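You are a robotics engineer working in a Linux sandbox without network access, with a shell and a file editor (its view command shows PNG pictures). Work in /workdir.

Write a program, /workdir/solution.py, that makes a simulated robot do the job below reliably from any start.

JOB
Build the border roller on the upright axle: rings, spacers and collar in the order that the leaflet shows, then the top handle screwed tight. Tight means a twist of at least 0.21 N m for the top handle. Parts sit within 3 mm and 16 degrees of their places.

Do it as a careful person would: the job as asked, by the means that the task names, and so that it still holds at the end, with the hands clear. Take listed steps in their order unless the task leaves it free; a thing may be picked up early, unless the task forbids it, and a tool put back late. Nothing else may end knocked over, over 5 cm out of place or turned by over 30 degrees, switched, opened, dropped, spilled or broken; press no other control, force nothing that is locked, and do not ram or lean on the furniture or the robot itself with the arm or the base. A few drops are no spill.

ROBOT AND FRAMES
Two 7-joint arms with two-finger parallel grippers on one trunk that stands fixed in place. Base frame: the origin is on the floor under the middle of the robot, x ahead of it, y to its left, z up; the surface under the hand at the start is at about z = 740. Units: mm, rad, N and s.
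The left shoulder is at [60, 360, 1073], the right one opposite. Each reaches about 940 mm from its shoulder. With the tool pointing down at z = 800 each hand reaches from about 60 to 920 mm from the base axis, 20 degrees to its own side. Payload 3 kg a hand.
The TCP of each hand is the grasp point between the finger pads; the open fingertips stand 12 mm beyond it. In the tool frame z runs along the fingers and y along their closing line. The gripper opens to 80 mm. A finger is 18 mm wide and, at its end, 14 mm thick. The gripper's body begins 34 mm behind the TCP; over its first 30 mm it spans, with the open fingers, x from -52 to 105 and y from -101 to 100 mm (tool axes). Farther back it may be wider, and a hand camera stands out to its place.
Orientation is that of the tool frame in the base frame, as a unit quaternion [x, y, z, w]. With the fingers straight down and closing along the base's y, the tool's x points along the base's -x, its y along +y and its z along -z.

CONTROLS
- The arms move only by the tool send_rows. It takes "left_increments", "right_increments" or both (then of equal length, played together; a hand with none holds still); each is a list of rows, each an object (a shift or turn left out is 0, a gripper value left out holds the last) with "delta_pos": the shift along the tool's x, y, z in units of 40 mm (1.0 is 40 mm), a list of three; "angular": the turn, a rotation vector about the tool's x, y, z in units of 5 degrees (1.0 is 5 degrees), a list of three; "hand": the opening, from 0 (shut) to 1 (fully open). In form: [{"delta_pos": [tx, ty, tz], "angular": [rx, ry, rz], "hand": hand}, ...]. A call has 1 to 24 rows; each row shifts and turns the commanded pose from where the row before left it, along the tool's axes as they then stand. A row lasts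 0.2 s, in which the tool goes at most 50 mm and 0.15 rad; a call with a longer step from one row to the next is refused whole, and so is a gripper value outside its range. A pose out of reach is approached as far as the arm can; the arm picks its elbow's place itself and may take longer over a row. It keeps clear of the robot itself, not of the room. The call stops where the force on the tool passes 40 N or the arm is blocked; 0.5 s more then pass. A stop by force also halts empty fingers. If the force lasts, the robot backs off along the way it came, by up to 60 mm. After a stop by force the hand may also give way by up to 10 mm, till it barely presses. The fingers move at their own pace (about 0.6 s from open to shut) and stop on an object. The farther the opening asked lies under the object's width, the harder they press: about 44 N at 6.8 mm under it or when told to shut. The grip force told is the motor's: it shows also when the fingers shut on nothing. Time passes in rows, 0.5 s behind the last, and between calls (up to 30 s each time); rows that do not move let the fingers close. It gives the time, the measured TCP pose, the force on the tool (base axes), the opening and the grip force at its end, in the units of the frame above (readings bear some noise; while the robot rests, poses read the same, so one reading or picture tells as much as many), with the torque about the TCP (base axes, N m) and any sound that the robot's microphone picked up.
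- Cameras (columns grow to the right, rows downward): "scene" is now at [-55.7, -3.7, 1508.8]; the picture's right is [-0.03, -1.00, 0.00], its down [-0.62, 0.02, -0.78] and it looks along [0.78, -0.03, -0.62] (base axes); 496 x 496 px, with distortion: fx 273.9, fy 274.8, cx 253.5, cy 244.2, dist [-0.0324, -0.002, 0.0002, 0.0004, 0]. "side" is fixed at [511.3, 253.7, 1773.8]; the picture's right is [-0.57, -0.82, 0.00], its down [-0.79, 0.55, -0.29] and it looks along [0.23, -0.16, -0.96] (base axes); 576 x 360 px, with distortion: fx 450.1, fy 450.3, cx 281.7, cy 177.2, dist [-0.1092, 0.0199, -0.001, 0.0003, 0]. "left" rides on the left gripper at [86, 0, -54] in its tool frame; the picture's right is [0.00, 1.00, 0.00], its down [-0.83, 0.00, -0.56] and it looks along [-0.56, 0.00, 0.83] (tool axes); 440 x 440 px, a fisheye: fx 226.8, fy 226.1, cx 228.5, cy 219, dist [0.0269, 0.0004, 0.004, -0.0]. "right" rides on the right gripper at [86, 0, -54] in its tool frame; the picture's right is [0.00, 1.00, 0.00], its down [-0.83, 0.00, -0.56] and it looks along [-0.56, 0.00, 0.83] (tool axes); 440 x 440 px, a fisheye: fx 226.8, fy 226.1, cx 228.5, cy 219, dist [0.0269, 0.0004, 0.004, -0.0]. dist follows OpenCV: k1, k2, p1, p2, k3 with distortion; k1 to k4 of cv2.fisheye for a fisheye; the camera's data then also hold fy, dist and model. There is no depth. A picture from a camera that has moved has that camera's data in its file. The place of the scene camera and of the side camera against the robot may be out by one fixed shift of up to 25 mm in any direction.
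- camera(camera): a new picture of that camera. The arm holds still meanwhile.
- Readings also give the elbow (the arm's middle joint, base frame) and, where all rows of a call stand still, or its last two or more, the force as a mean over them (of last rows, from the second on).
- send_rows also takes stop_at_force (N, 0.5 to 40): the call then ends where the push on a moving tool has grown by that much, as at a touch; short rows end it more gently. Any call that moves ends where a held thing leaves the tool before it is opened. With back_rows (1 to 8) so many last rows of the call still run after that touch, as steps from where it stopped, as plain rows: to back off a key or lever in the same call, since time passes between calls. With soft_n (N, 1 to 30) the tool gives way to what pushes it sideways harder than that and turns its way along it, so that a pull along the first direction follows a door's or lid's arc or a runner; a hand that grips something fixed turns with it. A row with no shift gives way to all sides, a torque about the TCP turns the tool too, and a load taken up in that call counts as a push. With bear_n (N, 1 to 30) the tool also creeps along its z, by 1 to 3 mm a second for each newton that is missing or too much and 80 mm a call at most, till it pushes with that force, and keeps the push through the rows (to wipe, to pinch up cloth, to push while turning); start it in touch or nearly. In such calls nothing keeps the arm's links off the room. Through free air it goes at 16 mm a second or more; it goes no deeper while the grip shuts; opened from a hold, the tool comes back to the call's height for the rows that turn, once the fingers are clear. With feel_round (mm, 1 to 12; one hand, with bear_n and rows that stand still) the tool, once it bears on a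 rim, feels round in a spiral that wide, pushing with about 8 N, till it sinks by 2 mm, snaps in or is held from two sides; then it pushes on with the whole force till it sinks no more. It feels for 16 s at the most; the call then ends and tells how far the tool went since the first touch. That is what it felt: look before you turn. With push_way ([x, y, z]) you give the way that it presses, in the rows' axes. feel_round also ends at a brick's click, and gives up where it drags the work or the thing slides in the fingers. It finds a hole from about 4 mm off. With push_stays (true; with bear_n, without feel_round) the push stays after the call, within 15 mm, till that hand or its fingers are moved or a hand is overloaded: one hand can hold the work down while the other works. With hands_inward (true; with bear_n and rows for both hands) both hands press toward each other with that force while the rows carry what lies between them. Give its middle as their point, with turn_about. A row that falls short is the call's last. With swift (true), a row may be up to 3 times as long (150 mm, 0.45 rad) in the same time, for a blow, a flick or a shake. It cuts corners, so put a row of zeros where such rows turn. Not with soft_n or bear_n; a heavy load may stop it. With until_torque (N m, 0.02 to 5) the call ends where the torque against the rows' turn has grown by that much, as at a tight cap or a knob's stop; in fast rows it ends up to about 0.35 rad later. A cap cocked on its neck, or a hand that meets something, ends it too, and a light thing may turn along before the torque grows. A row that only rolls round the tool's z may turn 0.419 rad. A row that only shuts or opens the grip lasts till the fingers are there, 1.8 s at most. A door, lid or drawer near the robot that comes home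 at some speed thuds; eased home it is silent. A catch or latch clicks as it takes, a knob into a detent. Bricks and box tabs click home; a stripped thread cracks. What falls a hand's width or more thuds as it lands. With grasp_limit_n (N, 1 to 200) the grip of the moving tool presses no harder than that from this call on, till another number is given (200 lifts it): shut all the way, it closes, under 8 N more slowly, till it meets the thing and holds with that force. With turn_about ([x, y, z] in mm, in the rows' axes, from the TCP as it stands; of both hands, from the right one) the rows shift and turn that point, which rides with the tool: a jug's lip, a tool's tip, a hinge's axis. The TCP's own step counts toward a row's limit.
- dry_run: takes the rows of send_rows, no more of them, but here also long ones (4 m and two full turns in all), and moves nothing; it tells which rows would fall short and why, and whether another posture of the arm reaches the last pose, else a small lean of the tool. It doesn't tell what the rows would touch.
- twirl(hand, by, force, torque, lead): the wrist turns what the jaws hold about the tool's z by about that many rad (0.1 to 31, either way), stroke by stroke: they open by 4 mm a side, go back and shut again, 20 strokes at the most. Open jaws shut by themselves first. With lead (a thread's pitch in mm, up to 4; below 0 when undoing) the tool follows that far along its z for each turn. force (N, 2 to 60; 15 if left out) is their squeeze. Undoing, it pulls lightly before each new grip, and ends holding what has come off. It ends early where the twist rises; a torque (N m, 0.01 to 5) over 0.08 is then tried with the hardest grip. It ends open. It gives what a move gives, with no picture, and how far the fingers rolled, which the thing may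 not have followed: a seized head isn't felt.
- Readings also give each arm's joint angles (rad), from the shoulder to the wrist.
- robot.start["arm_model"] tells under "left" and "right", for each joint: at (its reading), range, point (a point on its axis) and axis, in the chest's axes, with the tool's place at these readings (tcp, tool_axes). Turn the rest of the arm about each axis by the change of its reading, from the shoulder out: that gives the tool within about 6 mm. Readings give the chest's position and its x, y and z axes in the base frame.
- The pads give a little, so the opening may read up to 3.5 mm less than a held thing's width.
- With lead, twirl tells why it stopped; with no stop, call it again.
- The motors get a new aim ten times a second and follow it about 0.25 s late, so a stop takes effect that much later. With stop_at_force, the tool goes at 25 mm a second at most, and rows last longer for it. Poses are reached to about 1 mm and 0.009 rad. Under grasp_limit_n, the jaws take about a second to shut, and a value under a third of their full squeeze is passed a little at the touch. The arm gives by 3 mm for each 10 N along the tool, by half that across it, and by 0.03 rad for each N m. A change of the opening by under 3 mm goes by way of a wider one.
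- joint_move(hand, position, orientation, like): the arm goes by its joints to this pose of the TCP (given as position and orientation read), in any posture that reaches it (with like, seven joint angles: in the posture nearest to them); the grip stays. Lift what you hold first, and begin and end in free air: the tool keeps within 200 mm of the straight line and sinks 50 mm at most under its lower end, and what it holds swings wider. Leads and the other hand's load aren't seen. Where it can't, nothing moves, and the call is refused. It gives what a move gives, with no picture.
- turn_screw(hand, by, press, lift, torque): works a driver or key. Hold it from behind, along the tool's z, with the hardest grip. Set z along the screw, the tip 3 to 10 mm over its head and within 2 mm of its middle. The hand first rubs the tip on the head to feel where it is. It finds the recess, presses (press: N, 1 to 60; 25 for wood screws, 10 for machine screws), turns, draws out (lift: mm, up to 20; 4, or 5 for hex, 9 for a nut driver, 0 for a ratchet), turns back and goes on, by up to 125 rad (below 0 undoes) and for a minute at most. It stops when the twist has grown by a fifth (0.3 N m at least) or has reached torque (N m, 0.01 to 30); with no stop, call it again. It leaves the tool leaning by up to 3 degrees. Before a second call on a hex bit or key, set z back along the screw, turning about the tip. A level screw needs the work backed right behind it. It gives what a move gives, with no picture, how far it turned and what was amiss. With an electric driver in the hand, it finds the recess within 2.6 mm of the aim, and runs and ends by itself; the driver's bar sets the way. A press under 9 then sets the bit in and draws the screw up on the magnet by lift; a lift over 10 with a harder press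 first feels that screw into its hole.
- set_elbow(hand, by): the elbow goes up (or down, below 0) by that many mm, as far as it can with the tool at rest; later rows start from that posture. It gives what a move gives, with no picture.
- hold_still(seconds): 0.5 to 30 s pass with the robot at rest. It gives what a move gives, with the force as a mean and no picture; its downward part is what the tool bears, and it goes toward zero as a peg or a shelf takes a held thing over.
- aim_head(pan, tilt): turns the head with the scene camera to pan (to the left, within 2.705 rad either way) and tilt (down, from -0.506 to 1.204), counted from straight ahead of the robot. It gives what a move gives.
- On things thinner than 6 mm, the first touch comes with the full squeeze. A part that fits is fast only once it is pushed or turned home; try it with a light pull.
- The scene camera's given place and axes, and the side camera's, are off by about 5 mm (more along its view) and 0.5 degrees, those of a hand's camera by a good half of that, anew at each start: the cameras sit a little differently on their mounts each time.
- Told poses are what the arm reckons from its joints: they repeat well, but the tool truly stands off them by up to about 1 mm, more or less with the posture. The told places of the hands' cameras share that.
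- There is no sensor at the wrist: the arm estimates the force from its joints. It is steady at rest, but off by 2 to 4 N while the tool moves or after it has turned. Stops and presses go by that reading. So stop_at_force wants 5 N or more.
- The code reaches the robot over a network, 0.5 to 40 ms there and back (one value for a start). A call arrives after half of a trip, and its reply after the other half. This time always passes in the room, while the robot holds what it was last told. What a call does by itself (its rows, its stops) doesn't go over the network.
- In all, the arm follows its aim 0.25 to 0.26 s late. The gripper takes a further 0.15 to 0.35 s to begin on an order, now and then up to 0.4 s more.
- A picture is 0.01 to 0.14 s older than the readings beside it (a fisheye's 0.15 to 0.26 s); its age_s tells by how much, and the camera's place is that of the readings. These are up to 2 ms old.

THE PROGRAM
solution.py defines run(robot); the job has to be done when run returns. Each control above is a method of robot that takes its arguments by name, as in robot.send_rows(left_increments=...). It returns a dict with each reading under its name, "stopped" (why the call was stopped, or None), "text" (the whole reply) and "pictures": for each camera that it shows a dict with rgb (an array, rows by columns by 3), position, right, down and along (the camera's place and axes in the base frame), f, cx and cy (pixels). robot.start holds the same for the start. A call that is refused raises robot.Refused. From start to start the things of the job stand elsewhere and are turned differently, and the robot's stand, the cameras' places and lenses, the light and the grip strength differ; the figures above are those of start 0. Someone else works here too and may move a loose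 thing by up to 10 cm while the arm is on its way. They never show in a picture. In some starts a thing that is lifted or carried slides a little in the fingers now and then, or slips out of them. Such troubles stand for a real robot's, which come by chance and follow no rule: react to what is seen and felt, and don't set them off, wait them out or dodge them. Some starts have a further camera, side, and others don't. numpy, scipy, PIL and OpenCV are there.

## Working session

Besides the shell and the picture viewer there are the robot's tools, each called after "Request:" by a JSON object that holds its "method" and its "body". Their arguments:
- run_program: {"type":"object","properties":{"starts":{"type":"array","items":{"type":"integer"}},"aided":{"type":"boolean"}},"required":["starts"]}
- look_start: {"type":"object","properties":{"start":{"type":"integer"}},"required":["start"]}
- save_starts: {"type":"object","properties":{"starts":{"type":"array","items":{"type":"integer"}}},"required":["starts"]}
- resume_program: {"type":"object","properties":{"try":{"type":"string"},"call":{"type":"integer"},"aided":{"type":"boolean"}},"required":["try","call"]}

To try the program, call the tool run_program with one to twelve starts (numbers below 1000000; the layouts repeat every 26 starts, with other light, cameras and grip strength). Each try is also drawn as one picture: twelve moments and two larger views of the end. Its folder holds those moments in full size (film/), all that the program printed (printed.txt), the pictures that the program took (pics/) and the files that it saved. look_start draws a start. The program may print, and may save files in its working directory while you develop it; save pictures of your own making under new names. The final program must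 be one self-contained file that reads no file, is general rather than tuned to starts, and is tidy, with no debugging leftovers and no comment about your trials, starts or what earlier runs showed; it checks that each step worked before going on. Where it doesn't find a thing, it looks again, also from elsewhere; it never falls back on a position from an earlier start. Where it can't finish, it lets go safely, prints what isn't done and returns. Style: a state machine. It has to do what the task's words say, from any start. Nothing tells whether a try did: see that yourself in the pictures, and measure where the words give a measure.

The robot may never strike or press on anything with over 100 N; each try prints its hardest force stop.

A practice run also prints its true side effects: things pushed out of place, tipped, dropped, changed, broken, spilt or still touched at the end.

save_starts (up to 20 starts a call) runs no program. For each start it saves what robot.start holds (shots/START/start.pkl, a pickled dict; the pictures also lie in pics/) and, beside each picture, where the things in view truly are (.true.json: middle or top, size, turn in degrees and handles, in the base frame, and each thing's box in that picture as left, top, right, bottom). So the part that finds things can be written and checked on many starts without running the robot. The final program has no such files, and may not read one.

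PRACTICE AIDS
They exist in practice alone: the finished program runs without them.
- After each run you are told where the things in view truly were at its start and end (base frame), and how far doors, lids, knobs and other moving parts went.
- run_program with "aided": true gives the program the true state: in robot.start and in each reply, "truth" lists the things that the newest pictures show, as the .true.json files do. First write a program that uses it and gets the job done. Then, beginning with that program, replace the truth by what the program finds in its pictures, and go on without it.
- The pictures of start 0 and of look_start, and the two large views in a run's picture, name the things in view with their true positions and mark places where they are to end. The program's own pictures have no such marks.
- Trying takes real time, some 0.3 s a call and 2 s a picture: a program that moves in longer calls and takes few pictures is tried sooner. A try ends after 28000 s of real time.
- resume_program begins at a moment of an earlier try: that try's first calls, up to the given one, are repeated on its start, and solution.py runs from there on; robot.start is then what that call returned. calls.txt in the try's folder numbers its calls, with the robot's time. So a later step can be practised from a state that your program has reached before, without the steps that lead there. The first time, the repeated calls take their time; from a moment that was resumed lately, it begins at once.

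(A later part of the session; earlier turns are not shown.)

Request:
{"method": "run_program", "body": {"starts": [416,417,418,419,420,421,422,423,424,425,426,427], "aided": false}}

```text
start 416: the program ran to its end; ended at 647 s after 424 calls; force stops 0; side effects: none; picture: runs/030_start416/film.png
truly, at the start (base frame, mm): line pattern ring middle [823.0, 274.0, 746.0], turned -66.0 degrees; short spacer middle [829.0, -298.0, 744.0], turned -77.0 degrees; wave pattern ring middle [722.0, -189.0, 746.0], turned -90.0 degrees; long spacer middle [658.0, 377.0, 747.0], turned -71.0 degrees; dot pattern ring middle [900.0, -145.0, 746.0], turned -9.0 degrees; long spacer middle [794.0, -131.0, 747.0], turned -43.0 degrees; diamond pattern ring middle [656.0, 135.0, 746.0], turned 40.0 degrees; short spacer middle [848.0, 67.0, 744.0], turned 54.0 degrees; bar pattern ring middle [706.0, 228.0, 746.0], turned 20.0 degrees; brass collar middle [611.0, -357.0, 744.0], turned 76.0 degrees; top handle middle [800.0, -351.0, 773.0], turned 101.0 degrees; roller axle middle [777.0, 10.0, 845.0], turned -90.0 degrees
truly, at the end (base frame, mm): line pattern ring middle [777.0, 11.0, 822.0], turned -153.0 degrees; short spacer middle [777.0, 11.0, 907.0], turned 25.0 degrees; wave pattern ring middle [777.0, 10.0, 843.0], turned -33.0 degrees; long spacer middle [777.0, 10.0, 883.0], turned 147.0 degrees; dot pattern ring middle [777.0, 10.0, 870.0], turned -33.0 degrees; long spacer middle [777.0, 10.0, 856.0], turned -33.0 degrees; diamond pattern ring middle [777.0, 10.0, 897.0], turned -33.0 degrees; short spacer middle [777.0, 11.0, 832.0], turned 87.0 degrees; bar pattern ring middle [777.0, 10.0, 918.0], turned -95.0 degrees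; brass collar middle [777.0, 10.0, 928.0], turned -155.0 degrees; top handle middle [777.0, 10.0, 966.0], turned 148.0 degrees; short bar middle [747.0, -597.0, 756.0], turned 0.0 degrees; long bar middle [747.0, -649.0, 756.0], turned 0.0 degrees; bar rest middle [747.0, -675.0, 746.0], turned -90.0 degrees; short bar middle [747.0, -701.0, 756.0], turned 0.0 degrees; roller axle middle [777.0, 10.0, 845.0], turned -93.0 degrees
Done: the roller is built, and its handle took a twist of about 0.80 N m.

start 417: the program ran to its end; ended at 626 s after 414 calls; force stops 0; side effects: none; picture: runs/030_start417/film.png
truly, at the start (base frame, mm): line pattern ring middle [835.0, 232.0, 746.0], turned -106.0 degrees; short spacer middle [641.0, -151.0, 744.0], turned -107.0 degrees; wave pattern ring middle [694.0, -70.0, 746.0], turned -84.0 degrees; long spacer middle [876.0, 374.0, 747.0], turned -31.0 degrees; dot pattern ring middle [808.0, -243.0, 746.0], turned 8.0 degrees; long spacer middle [764.0, -153.0, 747.0], turned -4.0 degrees; diamond pattern ring middle [660.0, 38.0, 746.0], turned -11.0 degrees; short spacer middle [747.0, 130.0, 744.0], turned 26.0 degrees; bar pattern ring middle [745.0, 263.0, 746.0], turned 75.0 degrees; brass collar middle [705.0, -321.0, 744.0], turned 40.0 degrees; top handle middle [877.0, -309.0, 773.0], turned 101.0 degrees; roller axle middle [777.0, 10.0, 845.0], turned -90.0 degrees
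truly, at the end (base frame, mm): line pattern ring middle [777.0, 10.0, 822.0], turned -153.0 degrees; short spacer middle [777.0, 10.0, 907.0], turned -34.0 degrees; wave pattern ring middle [777.0, 10.0, 843.0], turned -93.0 degrees; long spacer middle [777.0, 10.0, 856.0], turned -33.0 degrees; dot pattern ring middle [777.0, 10.0, 870.0], turned 27.0 degrees; long spacer middle [777.0, 10.0, 883.0], turned 27.0 degrees; diamond pattern ring middle [777.0, 11.0, 897.0], turned -34.0 degrees; short spacer middle [777.0, 10.0, 832.0], turned 27.0 degrees; bar pattern ring middle [777.0, 10.0, 918.0], turned -34.0 degrees; brass collar middle [777.0, 10.0, 928.0], turned 147.0 degrees; top handle middle [777.0, 10.0, 966.0], turned 95.0 degrees; short bar middle [747.0, -597.0, 756.0], turned 0.0 degrees; long bar middle [747.0, -649.0, 756.0], turned 0.0 degrees; bar rest middle [747.0, -675.0, 746.0], turned -90.0 degrees; short bar middle [747.0, -701.0, 756.0], turned 0.0 degrees; border roller leaflet middle [983.0, 111.0, 873.0], turned -91.0 degrees
Done: the roller is built, and its handle took a twist of about 0.73 N m.

start 418: the program ran to its end; ended at 628 s after 418 calls; force stops 0; side effects: none; picture: runs/030_start418/film.png
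truly, at the start (base frame, mm): line pattern ring middle [808.0, 251.0, 746.0], turned -86.0 degrees; short spacer middle [679.0, -269.0, 744.0], turned -68.0 degrees; wave pattern ring middle [627.0, -74.0, 746.0], turned -60.0 degrees; long spacer middle [670.0, 356.0, 747.0], turned -9.0 degrees; dot pattern ring middle [835.0, -277.0, 746.0], turned -6.0 degrees; long spacer middle [761.0, -99.0, 747.0], turned -38.0 degrees; diamond pattern ring middle [647.0, 143.0, 746.0], turned -7.0 degrees; short spacer middle [862.0, 121.0, 744.0], turned 14.0 degrees; bar pattern ring middle [648.0, 251.0, 746.0], turned 15.0 degrees; brass collar middle [623.0, -259.0, 744.0], turned 91.0 degrees; top handle middle [900.0, -351.0, 773.0], turned 71.0 degrees; roller axle middle [777.0, 10.0, 845.0], turned -90.0 degrees
truly, at the end (base frame, mm): line pattern ring middle [777.0, 10.0, 822.0], turned -153.0 degrees; short spacer middle [777.0, 10.0, 907.0], turned -34.0 degrees; wave pattern ring middle [777.0, 10.0, 843.0], turned 26.0 degrees; long spacer middle [777.0, 10.0, 883.0], turned -154.0 degrees; dot pattern ring middle [777.0, 10.0, 870.0], turned 27.0 degrees; long spacer middle [777.0, 10.0, 856.0], turned -33.0 degrees; diamond pattern ring middle [777.0, 10.0, 897.0], turned -94.0 degrees; short spacer middle [777.0, 10.0, 832.0], turned -33.0 degrees; bar pattern ring middle [777.0, 10.0, 918.0], turned -95.0 degrees; brass collar middle [777.0, 10.0, 928.0], turned -154.0 degrees; top handle middle [777.0, 10.0, 966.0], turned 92.0 degrees; short bar middle [747.0, -597.0, 756.0], turned 0.0 degrees; long bar middle [747.0, -649.0, 756.0], turned 0.0 degrees; bar rest middle [747.0, -675.0, 746.0], turned -90.0 degrees; short bar middle [747.0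, -701.0, 756.0], turned 0.0 degrees; border roller leaflet middle [1053.0, 205.0, 873.0], turned -73.0 degrees
Done: the roller is built, and its handle took a twist of about 0.43 N m.

start 419: the program ran to its end; ended at 683 s after 467 calls; force stops 0; side effects: none; picture: runs/030_start419/film.png
truly, at the start (base frame, mm): line pattern ring middle [822.0, 282.0, 746.0], turned -102.0 degrees; short spacer middle [643.0, -250.0, 744.0], turned -45.0 degrees; wave pattern ring middle [669.0, -21.0, 746.0], turned -49.0 degrees; long spacer middle [712.0, 230.0, 747.0], turned -19.0 degrees; dot pattern ring middle [798.0, -228.0, 746.0], turned 12.0 degrees; long spacer middle [770.0, -89.0, 747.0], turned -33.0 degrees; diamond pattern ring middle [739.0, 151.0, 746.0], turned 1.0 degrees; short spacer middle [878.0, 143.0, 744.0], turned 4.0 degrees; bar pattern ring middle [633.0, 288.0, 746.0], turned 71.0 degrees; brass collar middle [642.0, -334.0, 744.0], turned 70.0 degrees; top handle middle [916.0, -210.0, 773.0], turned 118.0 degrees; roller axle middle [777.0, 10.0, 845.0], turned -90.0 degrees
truly, at the end (base frame, mm): line pattern ring middle [777.0, 10.0, 822.0], turned -154.0 degrees; short spacer middle [777.0, 10.0, 907.0], turned 25.0 degrees; wave pattern ring middle [777.0, 10.0, 843.0], turned -33.0 degrees; long spacer middle [777.0, 10.0, 883.0], turned -95.0 degrees; dot pattern ring middle [777.0, 10.0, 870.0], turned 86.0 degrees; long spacer middle [777.0, 10.0, 856.0], turned -33.0 degrees; diamond pattern ring middle [777.0, 10.0, 897.0], turned -34.0 degrees; short spacer middle [777.0, 10.0, 832.0], turned 26.0 degrees; bar pattern ring middle [777.0, 10.0, 918.0], turned -95.0 degrees; brass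 collar middle [777.0, 10.0, 928.0], turned -95.0 degrees; top handle middle [777.0, 10.0, 966.0], turned 98.0 degrees; short bar middle [747.0, -597.0, 756.0], turned 0.0 degrees; long bar middle [747.0, -649.0, 756.0], turned 0.0 degrees; bar rest middle [747.0, -675.0, 746.0], turned -90.0 degrees; short bar middle [747.0, -701.0, 756.0], turned 0.0 degrees; roller axle middle [777.0, 10.0, 845.0], turned -93.0 degrees
The long white spacer has slipped from the fingers; fetching it again.
The yellow ring has slipped from the fingers; fetching it again.
The brass collar has slipped from the fingers; fetching it again.
Done: the roller is built, and its handle took a twist of about 0.54 N m.

start 420: the program ran to its end; ended at 597 s after 412 calls; force stops 0; side effects: none; picture: runs/030_start420/film.png
truly, at the start (base frame, mm): line pattern ring middle [845.0, 242.0, 746.0], turned -125.0 degrees; short spacer middle [748.0, -117.0, 744.0], turned -100.0 degrees; wave pattern ring middle [626.0, -81.0, 746.0], turned -37.0 degrees; long spacer middle [736.0, 246.0, 747.0], turned -26.0 degrees; dot pattern ring middle [911.0, -119.0, 746.0], turned 15.0 degrees; long spacer middle [803.0, -138.0, 747.0], turned -27.0 degrees; diamond pattern ring middle [746.0, 133.0, 746.0], turned 15.0 degrees; short spacer middle [887.0, 101.0, 744.0], turned 64.0 degrees; bar pattern ring middle [662.0, 141.0, 746.0], turned 64.0 degrees; brass collar middle [635.0, -344.0, 744.0], turned 90.0 degrees; top handle middle [745.0, -375.0, 773.0], turned 93.0 degrees; roller axle middle [777.0, 10.0, 845.0], turned -90.0 degrees
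truly, at the end (base frame, mm): line pattern ring middle [777.0, 10.0, 822.0], turned -153.0 degrees; short spacer middle [777.0, 10.0, 907.0], turned -94.0 degrees; wave pattern ring middle [777.0, 10.0, 843.0], turned 27.0 degrees; long spacer middle [777.0, 10.0, 883.0], turned -95.0 degrees; dot pattern ring middle [777.0, 10.0, 870.0], turned 26.0 degrees; long spacer middle [777.0, 10.0, 856.0], turned -34.0 degrees; diamond pattern ring middle [777.0, 10.0, 897.0], turned 26.0 degrees; short spacer middle [777.0, 10.0, 832.0], turned 27.0 degrees; bar pattern ring middle [777.0, 10.0, 918.0], turned -34.0 degrees; brass collar middle [777.0, 10.0, 928.0], turned -154.0 degrees; top handle middle [777.0, 10.0, 966.0], turned 152.0 degrees; short bar middle [747.0, -597.0, 756.0], turned 0.0 degrees; long bar middle [747.0, -649.0, 756.0], turned 0.0 degrees; bar rest middle [747.0, -675.0, 746.0], turned -90.0 degrees; short bar middle [747.0, -701.0, 756.0], turned 0.0 degrees; roller axle middle [777.0, 10.0, 845.0], turned -93.0 degrees
Done: the roller is built, and its handle took a twist of about 0.71 N m.

start 421: the program ran to its end; ended at 653 s after 425 calls; force stops 0; side effects: none; picture: runs/030_start421/film.png
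truly, at the start (base frame, mm): line pattern ring middle [804.0, 267.0, 746.0], turned -98.0 degrees; short spacer middle [746.0, -289.0, 744.0], turned -55.0 degrees; wave pattern ring middle [743.0, -184.0, 746.0], turned -92.0 degrees; long spacer middle [694.0, 385.0, 747.0], turned -64.0 degrees; dot pattern ring middle [819.0, -265.0, 746.0], turned -9.0 degrees; long spacer middle [777.0, -84.0, 747.0], turned 7.0 degrees; diamond pattern ring middle [617.0, 113.0, 746.0], turned 51.0 degrees; short spacer middle [833.0, 145.0, 744.0], turned 45.0 degrees; bar pattern ring middle [697.0, 218.0, 746.0], turned 11.0 degrees; brass collar middle [673.0, -311.0, 744.0], turned 26.0 degrees; top handle middle [888.0, -352.0, 773.0], turned 82.0 degrees
truly, at the end (base frame, mm): line pattern ring middle [777.0, 10.0, 822.0], turned -153.0 degrees; short spacer middle [777.0, 10.0, 907.0], turned 27.0 degrees; wave pattern ring middle [777.0, 10.0, 843.0], turned -33.0 degrees; long spacer middle [777.0, 10.0, 883.0], turned -153.0 degrees; dot pattern ring middle [777.0, 10.0, 870.0], turned 27.0 degrees; long spacer middle [777.0, 10.0, 856.0], turned -93.0 degrees; diamond pattern ring middle [777.0, 10.0, 897.0], turned -34.0 degrees; short spacer middle [777.0, 10.0, 832.0], turned 27.0 degrees; bar pattern ring middle [777.0, 10.0, 918.0], turned -93.0 degrees; brass collar middle [777.0, 10.0, 928.0], turned 147.0 degrees; top handle middle [777.0, 10.0, 966.0], turned 88.0 degrees; short bar middle [747.0, -597.0, 756.0], turned 0.0 degrees; long bar middle [747.0, -649.0, 756.0], turned 0.0 degrees; bar rest middle [747.0, -675.0, 746.0], turned -90.0 degrees; short bar middle [747.0, -701.0, 756.0], turned 0.0 degrees; border roller leaflet middle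 [1015.0, 119.0, 873.0], turned -77.0 degrees
Done: the roller is built, and its handle took a twist of about 0.96 N m.

start 422: the program ran to its end; ended at 634 s after 415 calls; force stops 0; side effects: none; picture: runs/030_start422/film.png
truly, at the start (base frame, mm): line pattern ring middle [804.0, 265.0, 746.0], turned -110.0 degrees; short spacer middle [648.0, -169.0, 744.0], turned -39.0 degrees; wave pattern ring middle [729.0, -143.0, 746.0], turned -53.0 degrees; long spacer middle [718.0, 304.0, 747.0], turned -15.0 degrees; dot pattern ring middle [811.0, -205.0, 746.0], turned 12.0 degrees; long spacer middle [810.0, -127.0, 747.0], turned 2.0 degrees; diamond pattern ring middle [740.0, 122.0, 746.0], turned 29.0 degrees; short spacer middle [813.0, 189.0, 744.0], turned 18.0 degrees; bar pattern ring middle [691.0, 229.0, 746.0], turned 31.0 degrees; brass collar middle [625.0, -297.0, 744.0], turned 60.0 degrees; top handle middle [798.0, -358.0, 773.0], turned 104.0 degrees; roller axle middle [777.0, 10.0, 845.0], turned -90.0 degrees
truly, at the end (base frame, mm): line pattern ring middle [777.0, 10.0, 822.0], turned 146.0 degrees; short spacer middle [777.0, 10.0, 907.0], turned 27.0 degrees; wave pattern ring middle [777.0, 10.0, 843.0], turned -34.0 degrees; long spacer middle [777.0, 10.0, 883.0], turned -34.0 degrees; dot pattern ring middle [777.0, 10.0, 870.0], turned 26.0 degrees; long spacer middle [777.0, 10.0, 856.0], turned 86.0 degrees; diamond pattern ring middle [777.0, 10.0, 897.0], turned 26.0 degrees; short spacer middle [777.0, 10.0, 832.0], turned 26.0 degrees; bar pattern ring middle [777.0, 10.0, 918.0], turned -94.0 degrees; brass collar middle [777.0, 10.0, 928.0], turned 145.0 degrees; top handle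 middle [777.0, 10.0, 966.0], turned 151.0 degrees; short bar middle [747.0, -597.0, 756.0], turned 0.0 degrees; long bar middle [747.0, -649.0, 756.0], turned 0.0 degrees; border roller leaflet middle [1031.0, 243.0, 873.0], turned -107.0 degrees; bar rest middle [747.0, -675.0, 746.0], turned -90.0 degrees; short bar middle [747.0, -701.0, 756.0], turned 0.0 degrees
Done: the roller is built, and its handle took a twist of about 0.74 N m.

start 423: the program ran to its end; ended at 620 s after 416 calls; force stops 0; side effects: none; picture: runs/030_start423/film.png
truly, at the start (base frame, mm): line pattern ring middle [798.0, 272.0, 746.0], turned -87.0 degrees; short spacer middle [816.0, -259.0, 744.0], turned -68.0 degrees; wave pattern ring middle [666.0, -60.0, 746.0], turned -58.0 degrees; long spacer middle [835.0, 362.0, 747.0], turned -44.0 degrees; dot pattern ring middle [702.0, -176.0, 746.0], turned -8.0 degrees; long spacer middle [747.0, -111.0, 747.0], turned -7.0 degrees; diamond pattern ring middle [626.0, 107.0, 746.0], turned -23.0 degrees; short spacer middle [706.0, 94.0, 744.0], turned 20.0 degrees; bar pattern ring middle [649.0, 275.0, 746.0], turned 47.0 degrees; brass collar middle [664.0, -376.0, 744.0], turned 77.0 degrees; top handle middle [906.0, -323.0, 773.0], turned 124.0 degrees; roller axle middle [777.0, 10.0, 845.0], turned -90.0 degrees
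truly, at the end (base frame, mm): line pattern ring middle [777.0, 10.0, 822.0], turned -154.0 degrees; short spacer middle [777.0, 10.0, 907.0], turned -34.0 degrees; wave pattern ring middle [777.0, 10.0, 843.0], turned -34.0 degrees; long spacer middle [777.0, 10.0, 883.0], turned -96.0 degrees; dot pattern ring middle [777.0, 10.0, 870.0], turned 86.0 degrees; long spacer middle [777.0, 10.0, 856.0], turned -34.0 degrees; diamond pattern ring middle [777.0, 10.0, 897.0], turned -94.0 degrees; short spacer middle [777.0, 10.0, 832.0], turned 26.0 degrees; bar pattern ring middle [777.0, 10.0, 918.0], turned -94.0 degrees; brass collar middle [777.0, 10.0, 928.0], turned -154.0 degrees; top handle middle [777.0, 10.0, 966.0], turned 156.0 degrees; short bar middle [747.0, -597.0, 756.0], turned 0.0 degrees; long bar middle [747.0, -649.0, 756.0], turned 0.0 degrees; bar rest middle [747.0, -675.0, 746.0], turned -90.0 degrees; short bar middle [747.0, -701.0, 756.0], turned 0.0 degrees; border roller leaflet middle [1011.0, 156.0, 873.0], turned -99.0 degrees
Done: the roller is built, and its handle took a twist of about 0.51 N m.

start 424: the program ran to its end; ended at 648 s after 437 calls; force stops 0; side effects: none; picture: runs/030_start424/film.png
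truly, at the start (base frame, mm): line pattern ring middle [822.0, 270.0, 746.0], turned -76.0 degrees; short spacer middle [698.0, -267.0, 744.0], turned -101.0 degrees; wave pattern ring middle [719.0, -133.0, 746.0], turned -24.0 degrees; long spacer middle [892.0, 364.0, 747.0], turned -4.0 degrees; dot pattern ring middle [795.0, -232.0, 746.0], turned 10.0 degrees; long spacer middle [882.0, -90.0, 747.0], turned -9.0 degrees; diamond pattern ring middle [736.0, 172.0, 746.0], turned 49.0 degrees; short spacer middle [860.0, 173.0, 744.0], turned 19.0 degrees; bar pattern ring middle [736.0, 262.0, 746.0], turned 62.0 degrees; brass collar middle [703.0, -388.0, 744.0], turned 60.0 degrees; top handle middle [807.0, -318.0, 773.0], turned 124.0 degrees
truly, at the end (base frame, mm): line pattern ring middle [777.0, 10.0, 822.0], turned -153.0 degrees; short spacer middle [777.0, 10.0, 907.0], turned 26.0 degrees; wave pattern ring middle [777.0, 10.0, 843.0], turned -33.0 degrees; long spacer middle [777.0, 10.0, 883.0], turned -34.0 degrees; dot pattern ring middle [777.0, 10.0, 870.0], turned 26.0 degrees; long spacer middle [777.0, 10.0, 856.0], turned -33.0 degrees; diamond pattern ring middle [777.0, 10.0, 897.0], turned 26.0 degrees; short spacer middle [777.0, 10.0, 832.0], turned 27.0 degrees; bar pattern ring middle [777.0, 10.0, 918.0], turned -34.0 degrees; brass collar middle [777.0, 10.0, 928.0], turned 86.0 degrees; top handle middle [777.0, 10.0, 966.0], turned 157.0 degrees; short bar middle [747.0, -597.0, 756.0], turned 0.0 degrees; long bar middle [747.0, -649.0, 756.0], turned 0.0 degrees; bar rest middle [747.0, -675.0, 746.0], turned -90.0 degrees; border roller leaflet middle [1036.0, 213.0, 873.0], turned -93.0 degrees; short bar middle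 [747.0, -701.0, 756.0], turned 0.0 degrees
Done: the roller is built, and its handle took a twist of about 0.71 N m.

start 425: the program ran to its end; ended at 615 s after 414 calls; force stops 0; side effects: none; picture: runs/030_start425/film.png
truly, at the start (base frame, mm): line pattern ring middle [808.0, 261.0, 746.0], turned -103.0 degrees; short spacer middle [599.0, -133.0, 744.0], turned -100.0 degrees; wave pattern ring middle [704.0, -153.0, 746.0], turned -79.0 degrees; long spacer middle [851.0, 335.0, 747.0], turned -20.0 degrees; dot pattern ring middle [798.0, -248.0, 746.0], turned -60.0 degrees; long spacer middle [778.0, -108.0, 747.0], turned 19.0 degrees; diamond pattern ring middle [614.0, 136.0, 746.0], turned 8.0 degrees; short spacer middle [815.0, 115.0, 744.0], turned 42.0 degrees; bar pattern ring middle [681.0, 255.0, 746.0], turned 48.0 degrees; brass collar middle [642.0, -346.0, 744.0], turned 66.0 degrees; top handle middle [745.0, -351.0, 773.0], turned 107.0 degrees; roller axle middle [777.0, 10.0, 845.0], turned -90.0 degrees
truly, at the end (base frame, mm): line pattern ring middle [777.0, 10.0, 822.0], turned -154.0 degrees; short spacer middle [777.0, 10.0, 907.0], turned -34.0 degrees; wave pattern ring middle [777.0, 10.0, 843.0], turned -34.0 degrees; long spacer middle [777.0, 10.0, 883.0], turned -95.0 degrees; dot pattern ring middle [777.0, 10.0, 870.0], turned 26.0 degrees; long spacer middle [777.0, 10.0, 856.0], turned 26.0 degrees; diamond pattern ring middle [777.0, 10.0, 897.0], turned -94.0 degrees; short spacer middle [777.0, 10.0, 832.0], turned 86.0 degrees; bar pattern ring middle [777.0, 10.0, 918.0], turned -34.0 degrees; brass collar middle [777.0, 10.0, 928.0], turned 146.0 degrees; top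 handle middle [777.0, 10.0, 966.0], turned 161.0 degrees; short bar middle [747.0, -597.0, 756.0], turned 0.0 degrees; long bar middle [747.0, -649.0, 756.0], turned 0.0 degrees; bar rest middle [747.0, -675.0, 746.0], turned -90.0 degrees; border roller leaflet middle [1041.0, 241.0, 873.0], turned -77.0 degrees; short bar middle [747.0, -701.0, 756.0], turned 0.0 degrees
Done: the roller is built, and its handle took a twist of about 0.57 N m.

start 426: the program ran to its end; ended at 623 s after 432 calls; force stops 0; side effects: none; picture: runs/030_start426/film.png
truly, at the start (base frame, mm): line pattern ring middle [838.0, 279.0, 746.0], turned -91.0 degrees; short spacer middle [639.0, -197.0, 744.0], turned -74.0 degrees; wave pattern ring middle [689.0, -99.0, 746.0], turned -48.0 degrees; long spacer middle [771.0, 280.0, 747.0], turned -46.0 degrees; dot pattern ring middle [865.0, -225.0, 746.0], turned -43.0 degrees; long spacer middle [819.0, -151.0, 747.0], turned 24.0 degrees; diamond pattern ring middle [634.0, 42.0, 746.0], turned -3.0 degrees; short spacer middle [811.0, 171.0, 744.0], turned -2.0 degrees; bar pattern ring middle [668.0, 200.0, 746.0], turned 71.0 degrees; brass collar middle [653.0, -267.0, 744.0], turned 41.0 degrees; top handle middle [681.0, -339.0, 773.0], turned 81.0 degrees; roller axle middle [777.0, 10.0, 845.0], turned -90.0 degrees
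truly, at the end (base frame, mm): line pattern ring middle [777.0, 10.0, 822.0], turned -152.0 degrees; short spacer middle [777.0, 10.0, 907.0], turned 25.0 degrees; wave pattern ring middle [777.0, 10.0, 843.0], turned -33.0 degrees; long spacer middle [777.0, 10.0, 883.0], turned -95.0 degrees; dot pattern ring middle [777.0, 10.0, 870.0], turned -35.0 degrees; long spacer middle [777.0, 10.0, 856.0], turned 27.0 degrees; diamond pattern ring middle [777.0, 10.0, 897.0], turned -95.0 degrees; short spacer middle [777.0, 10.0, 832.0], turned -32.0 degrees; bar pattern ring middle [777.0, 10.0, 918.0], turned -35.0 degrees; brass collar middle [777.0, 10.0, 928.0], turned 145.0 degrees; top handle middle [777.0, 10.0, 966.0], turned 146.0 degrees; short bar middle [747.0, -597.0, 756.0], turned 0.0 degrees; long bar middle [747.0, -649.0, 756.0], turned 0.0 degrees; bar rest middle [747.0, -675.0, 746.0], turned -90.0 degrees; short bar middle [747.0, -701.0, 756.0], turned 0.0 degrees; border roller leaflet middle [1051.0, 151.0, 873.0], turned -76.0 degrees
The green ring has slipped from the fingers; fetching it again.
Done: the roller is built, and its handle took a twist of about 0.89 N m.

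start 427: the program ran to its end; ended at 655 s after 424 calls; force stops 0; side effects: none; picture: runs/030_start427/film.png
truly, at the start (base frame, mm): line pattern ring middle [850.0, 291.0, 746.0], turned -102.0 degrees; short spacer middle [779.0, -123.0, 744.0], turned -91.0 degrees; wave pattern ring middle [662.0, -50.0, 746.0], turned -71.0 degrees; long spacer middle [674.0, 277.0, 747.0], turned -67.0 degrees; dot pattern ring middle [804.0, -218.0, 746.0], turned -55.0 degrees; long spacer middle [697.0, -166.0, 747.0], turned -27.0 degrees; diamond pattern ring middle [655.0, 171.0, 746.0], turned 36.0 degrees; short spacer middle [880.0, 149.0, 744.0], turned 38.0 degrees; bar pattern ring middle [756.0, 257.0, 746.0], turned 29.0 degrees; brass collar middle [611.0, -344.0, 744.0], turned 26.0 degrees; top handle middle [811.0, -341.0, 773.0], turned 65.0 degrees; roller axle middle [777.0, 10.0, 845.0], turned -90.0 degrees
truly, at the end (base frame, mm): line pattern ring middle [777.0, 10.0, 822.0], turned -153.0 degrees; short spacer middle [777.0, 10.0, 832.0], turned -93.0 degrees; wave pattern ring middle [777.0, 10.0, 843.0], turned -94.0 degrees; long spacer middle [777.0, 10.0, 856.0], turned -154.0 degrees; dot pattern ring middle [777.0, 10.0, 870.0], turned -34.0 degrees; long spacer middle [777.0, 10.0, 883.0], turned 26.0 degrees; diamond pattern ring middle [777.0, 11.0, 897.0], turned -34.0 degrees; short spacer middle [777.0, 10.0, 907.0], turned 27.0 degrees; bar pattern ring middle [777.0, 10.0, 918.0], turned -94.0 degrees; brass collar middle [777.0, 10.0, 928.0], turned 146.0 degrees; top handle middle [777.0, 10.0, 966.0], turned 107.0 degrees; short bar middle [747.0, -597.0, 756.0], turned 0.0 degrees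; long bar middle [747.0, -649.0, 756.0], turned 0.0 degrees; bar rest middle [747.0, -675.0, 746.0], turned -90.0 degrees; short bar middle [747.0, -701.0, 756.0], turned 0.0 degrees; border roller leaflet middle [1038.0, 203.0, 873.0], turned -96.0 degrees
Done: the roller is built, and its handle took a twist of about 0.56 N m.
```

```bash
cd /workdir && md5sum solution.py && wc -l solution.py && python3 -m py_compile solution.py && echo compiled && grep -nE "open\(|imwrite|\.save\(|pickle|truth|np\.load|devtail" solution.py; grep -nEi "#.*(trial|start [0-9]|run [0-9]|debug|earlier)" solution.py; ls; sed -n 1,60p solution.py
```

```text
4aeb13e06c04d2701cd3c06d3135a26a  solution.py
1630 solution.py
compiled
662:    for middle in [spot for spot in spots if is_open(spot)][:3]:
969:        def is_open(point):
984:            if merit > 0.32 and is_open(part.middle) and all(rival.trust < min(merit, 0.53) for rival in rivals):
__pycache__
aided1.py
an1.py
an2.py
an3.py
bak
build.sh
cam.py
dev.py
devtail.py
e1.py
e2.py
e3.py
e4.py
e5.py
e6.py
e7.py
e8.py
e9.py
ed.py
lint.py
mock.py
mont.py
pics
rd.py
runs
shots
show.py
solution.py
src
start0
summ.py
t1.py
t10.py
t11.py
t12.py
t13.py
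t14.py
t15.py
t16.py
t17.py
t18.py
t19.py
t2.py
t20.py
t21.py
t22.py
t23.py
t24.py
t25.py
t26.py
t27.py
t28.py
t29.py
t3.py
t30.py
t31.py
t32.py
t33.py
t34.py
t35.py
t36.py
t37.py
t38.py
t39.py
t4.py
t40.py
t41.py
t42.py
t43.py
t44.py
t45.py
t46.py
t47.py
t48.py
t5.py
t6.py
t7.py
t8.py
t9.py
tplan.py
v
xlib.py
"""Builds the border roller on its upright axle, in the order that the leaflet shows.

Lengths are in mm and angles in rad. A hand's stance is (x, y, z, heading, lean): its TCP, the side
on which its camera stands out, and how far the fingers tip that way. A thing's pose is
(x, y, z, yaw, tilt about x, tilt about y) of the middle of its upper face.

Everything is found with the hands' cameras, by fitting the edges of its known shape. `Job`, at the
end of the file, is the state machine.
"""
import itertools
from collections import Counter, namedtuple

import cv2
import numpy as np
from scipy.spatial.transform import Rotation

# The part of the table that is searched, and the part, on either side, where a thing may be set down.
TABLE_Z, TABLE_XS, TABLE_YS = 740.0, (540, 1050), (-560, 520)
FREE_XS, FREE_YS = (660, 860), (100, 370)

# The build of the arms.
SHOULDER = {'left': np.array([60.0, 360.0, 1073.0]), 'right': np.array([60.0, -360.0, 1073.0])}
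MIRROR = {'left': 1.0, 'right': -1.0}
UPPER_ARM, FOREARM, FOREARM_SKEW = 326.6, 392.8, 0.2116
WRIST_BACK, WRIST_ASIDE = 207.0, 88.0
PITCH_LIMIT, ROLL_LIMITS = -0.55, (-3.62, 2.05)

# The build of the parts and of the axle, a hexagonal shaft with a threaded tip over a flange.
Kind = namedtuple('Kind', 'name radius height count')
BLACK, BLUE, RED, GREEN, YELLOW = (Kind(colour + ' ring', 25.0, 12.0, 1)
                                   for colour in ('black', 'blue', 'red', 'green', 'yellow'))
SHORT, LONG = Kind('short brown spacer', 16.0, 9.0, 2), Kind('long white spacer', 16.0, 15.0, 2)
COLLAR, HANDLE = Kind('brass collar', 19.0, 9.0, 1), Kind('top handle', 16.0, 66.0, 1)
DISCS = (BLACK, BLUE, RED, GREEN, YELLOW, SHORT, LONG, COLLAR)
BORE, BEVEL = 6.65, 0.25
WHITE_LINE = (-4.0, -8.0)
HANDLE_FLAT, FERRULE = 12.0, 18.0
FLANGE_Z, HEX_END_Z, TIP_Z = TABLE_Z + 76, TABLE_Z + 190, TABLE_Z + 207

SIXTH, DEGREE = np.pi / 3, np.pi / 180
UP = np.array([0.0, 0.0, 1.0])


# ---------------------------------------------------------------- reach and clearance

def rot_z(angle):
    c, s = np.cos(angle), np.sin(angle)
    return np.array([[c, -s, 0.0], [s, c, 0.0], [0.0, 0.0, 1.0]])


def heading_vector(heading):
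    return np.array([np.cos(heading), np.sin(heading), 0.0])


def wrap(angle, period=2 * np.pi):
    return (angle + period / 2) % period - period / 2


def apart(a, b):
    """The level distance between two points, poses or stances."""
```

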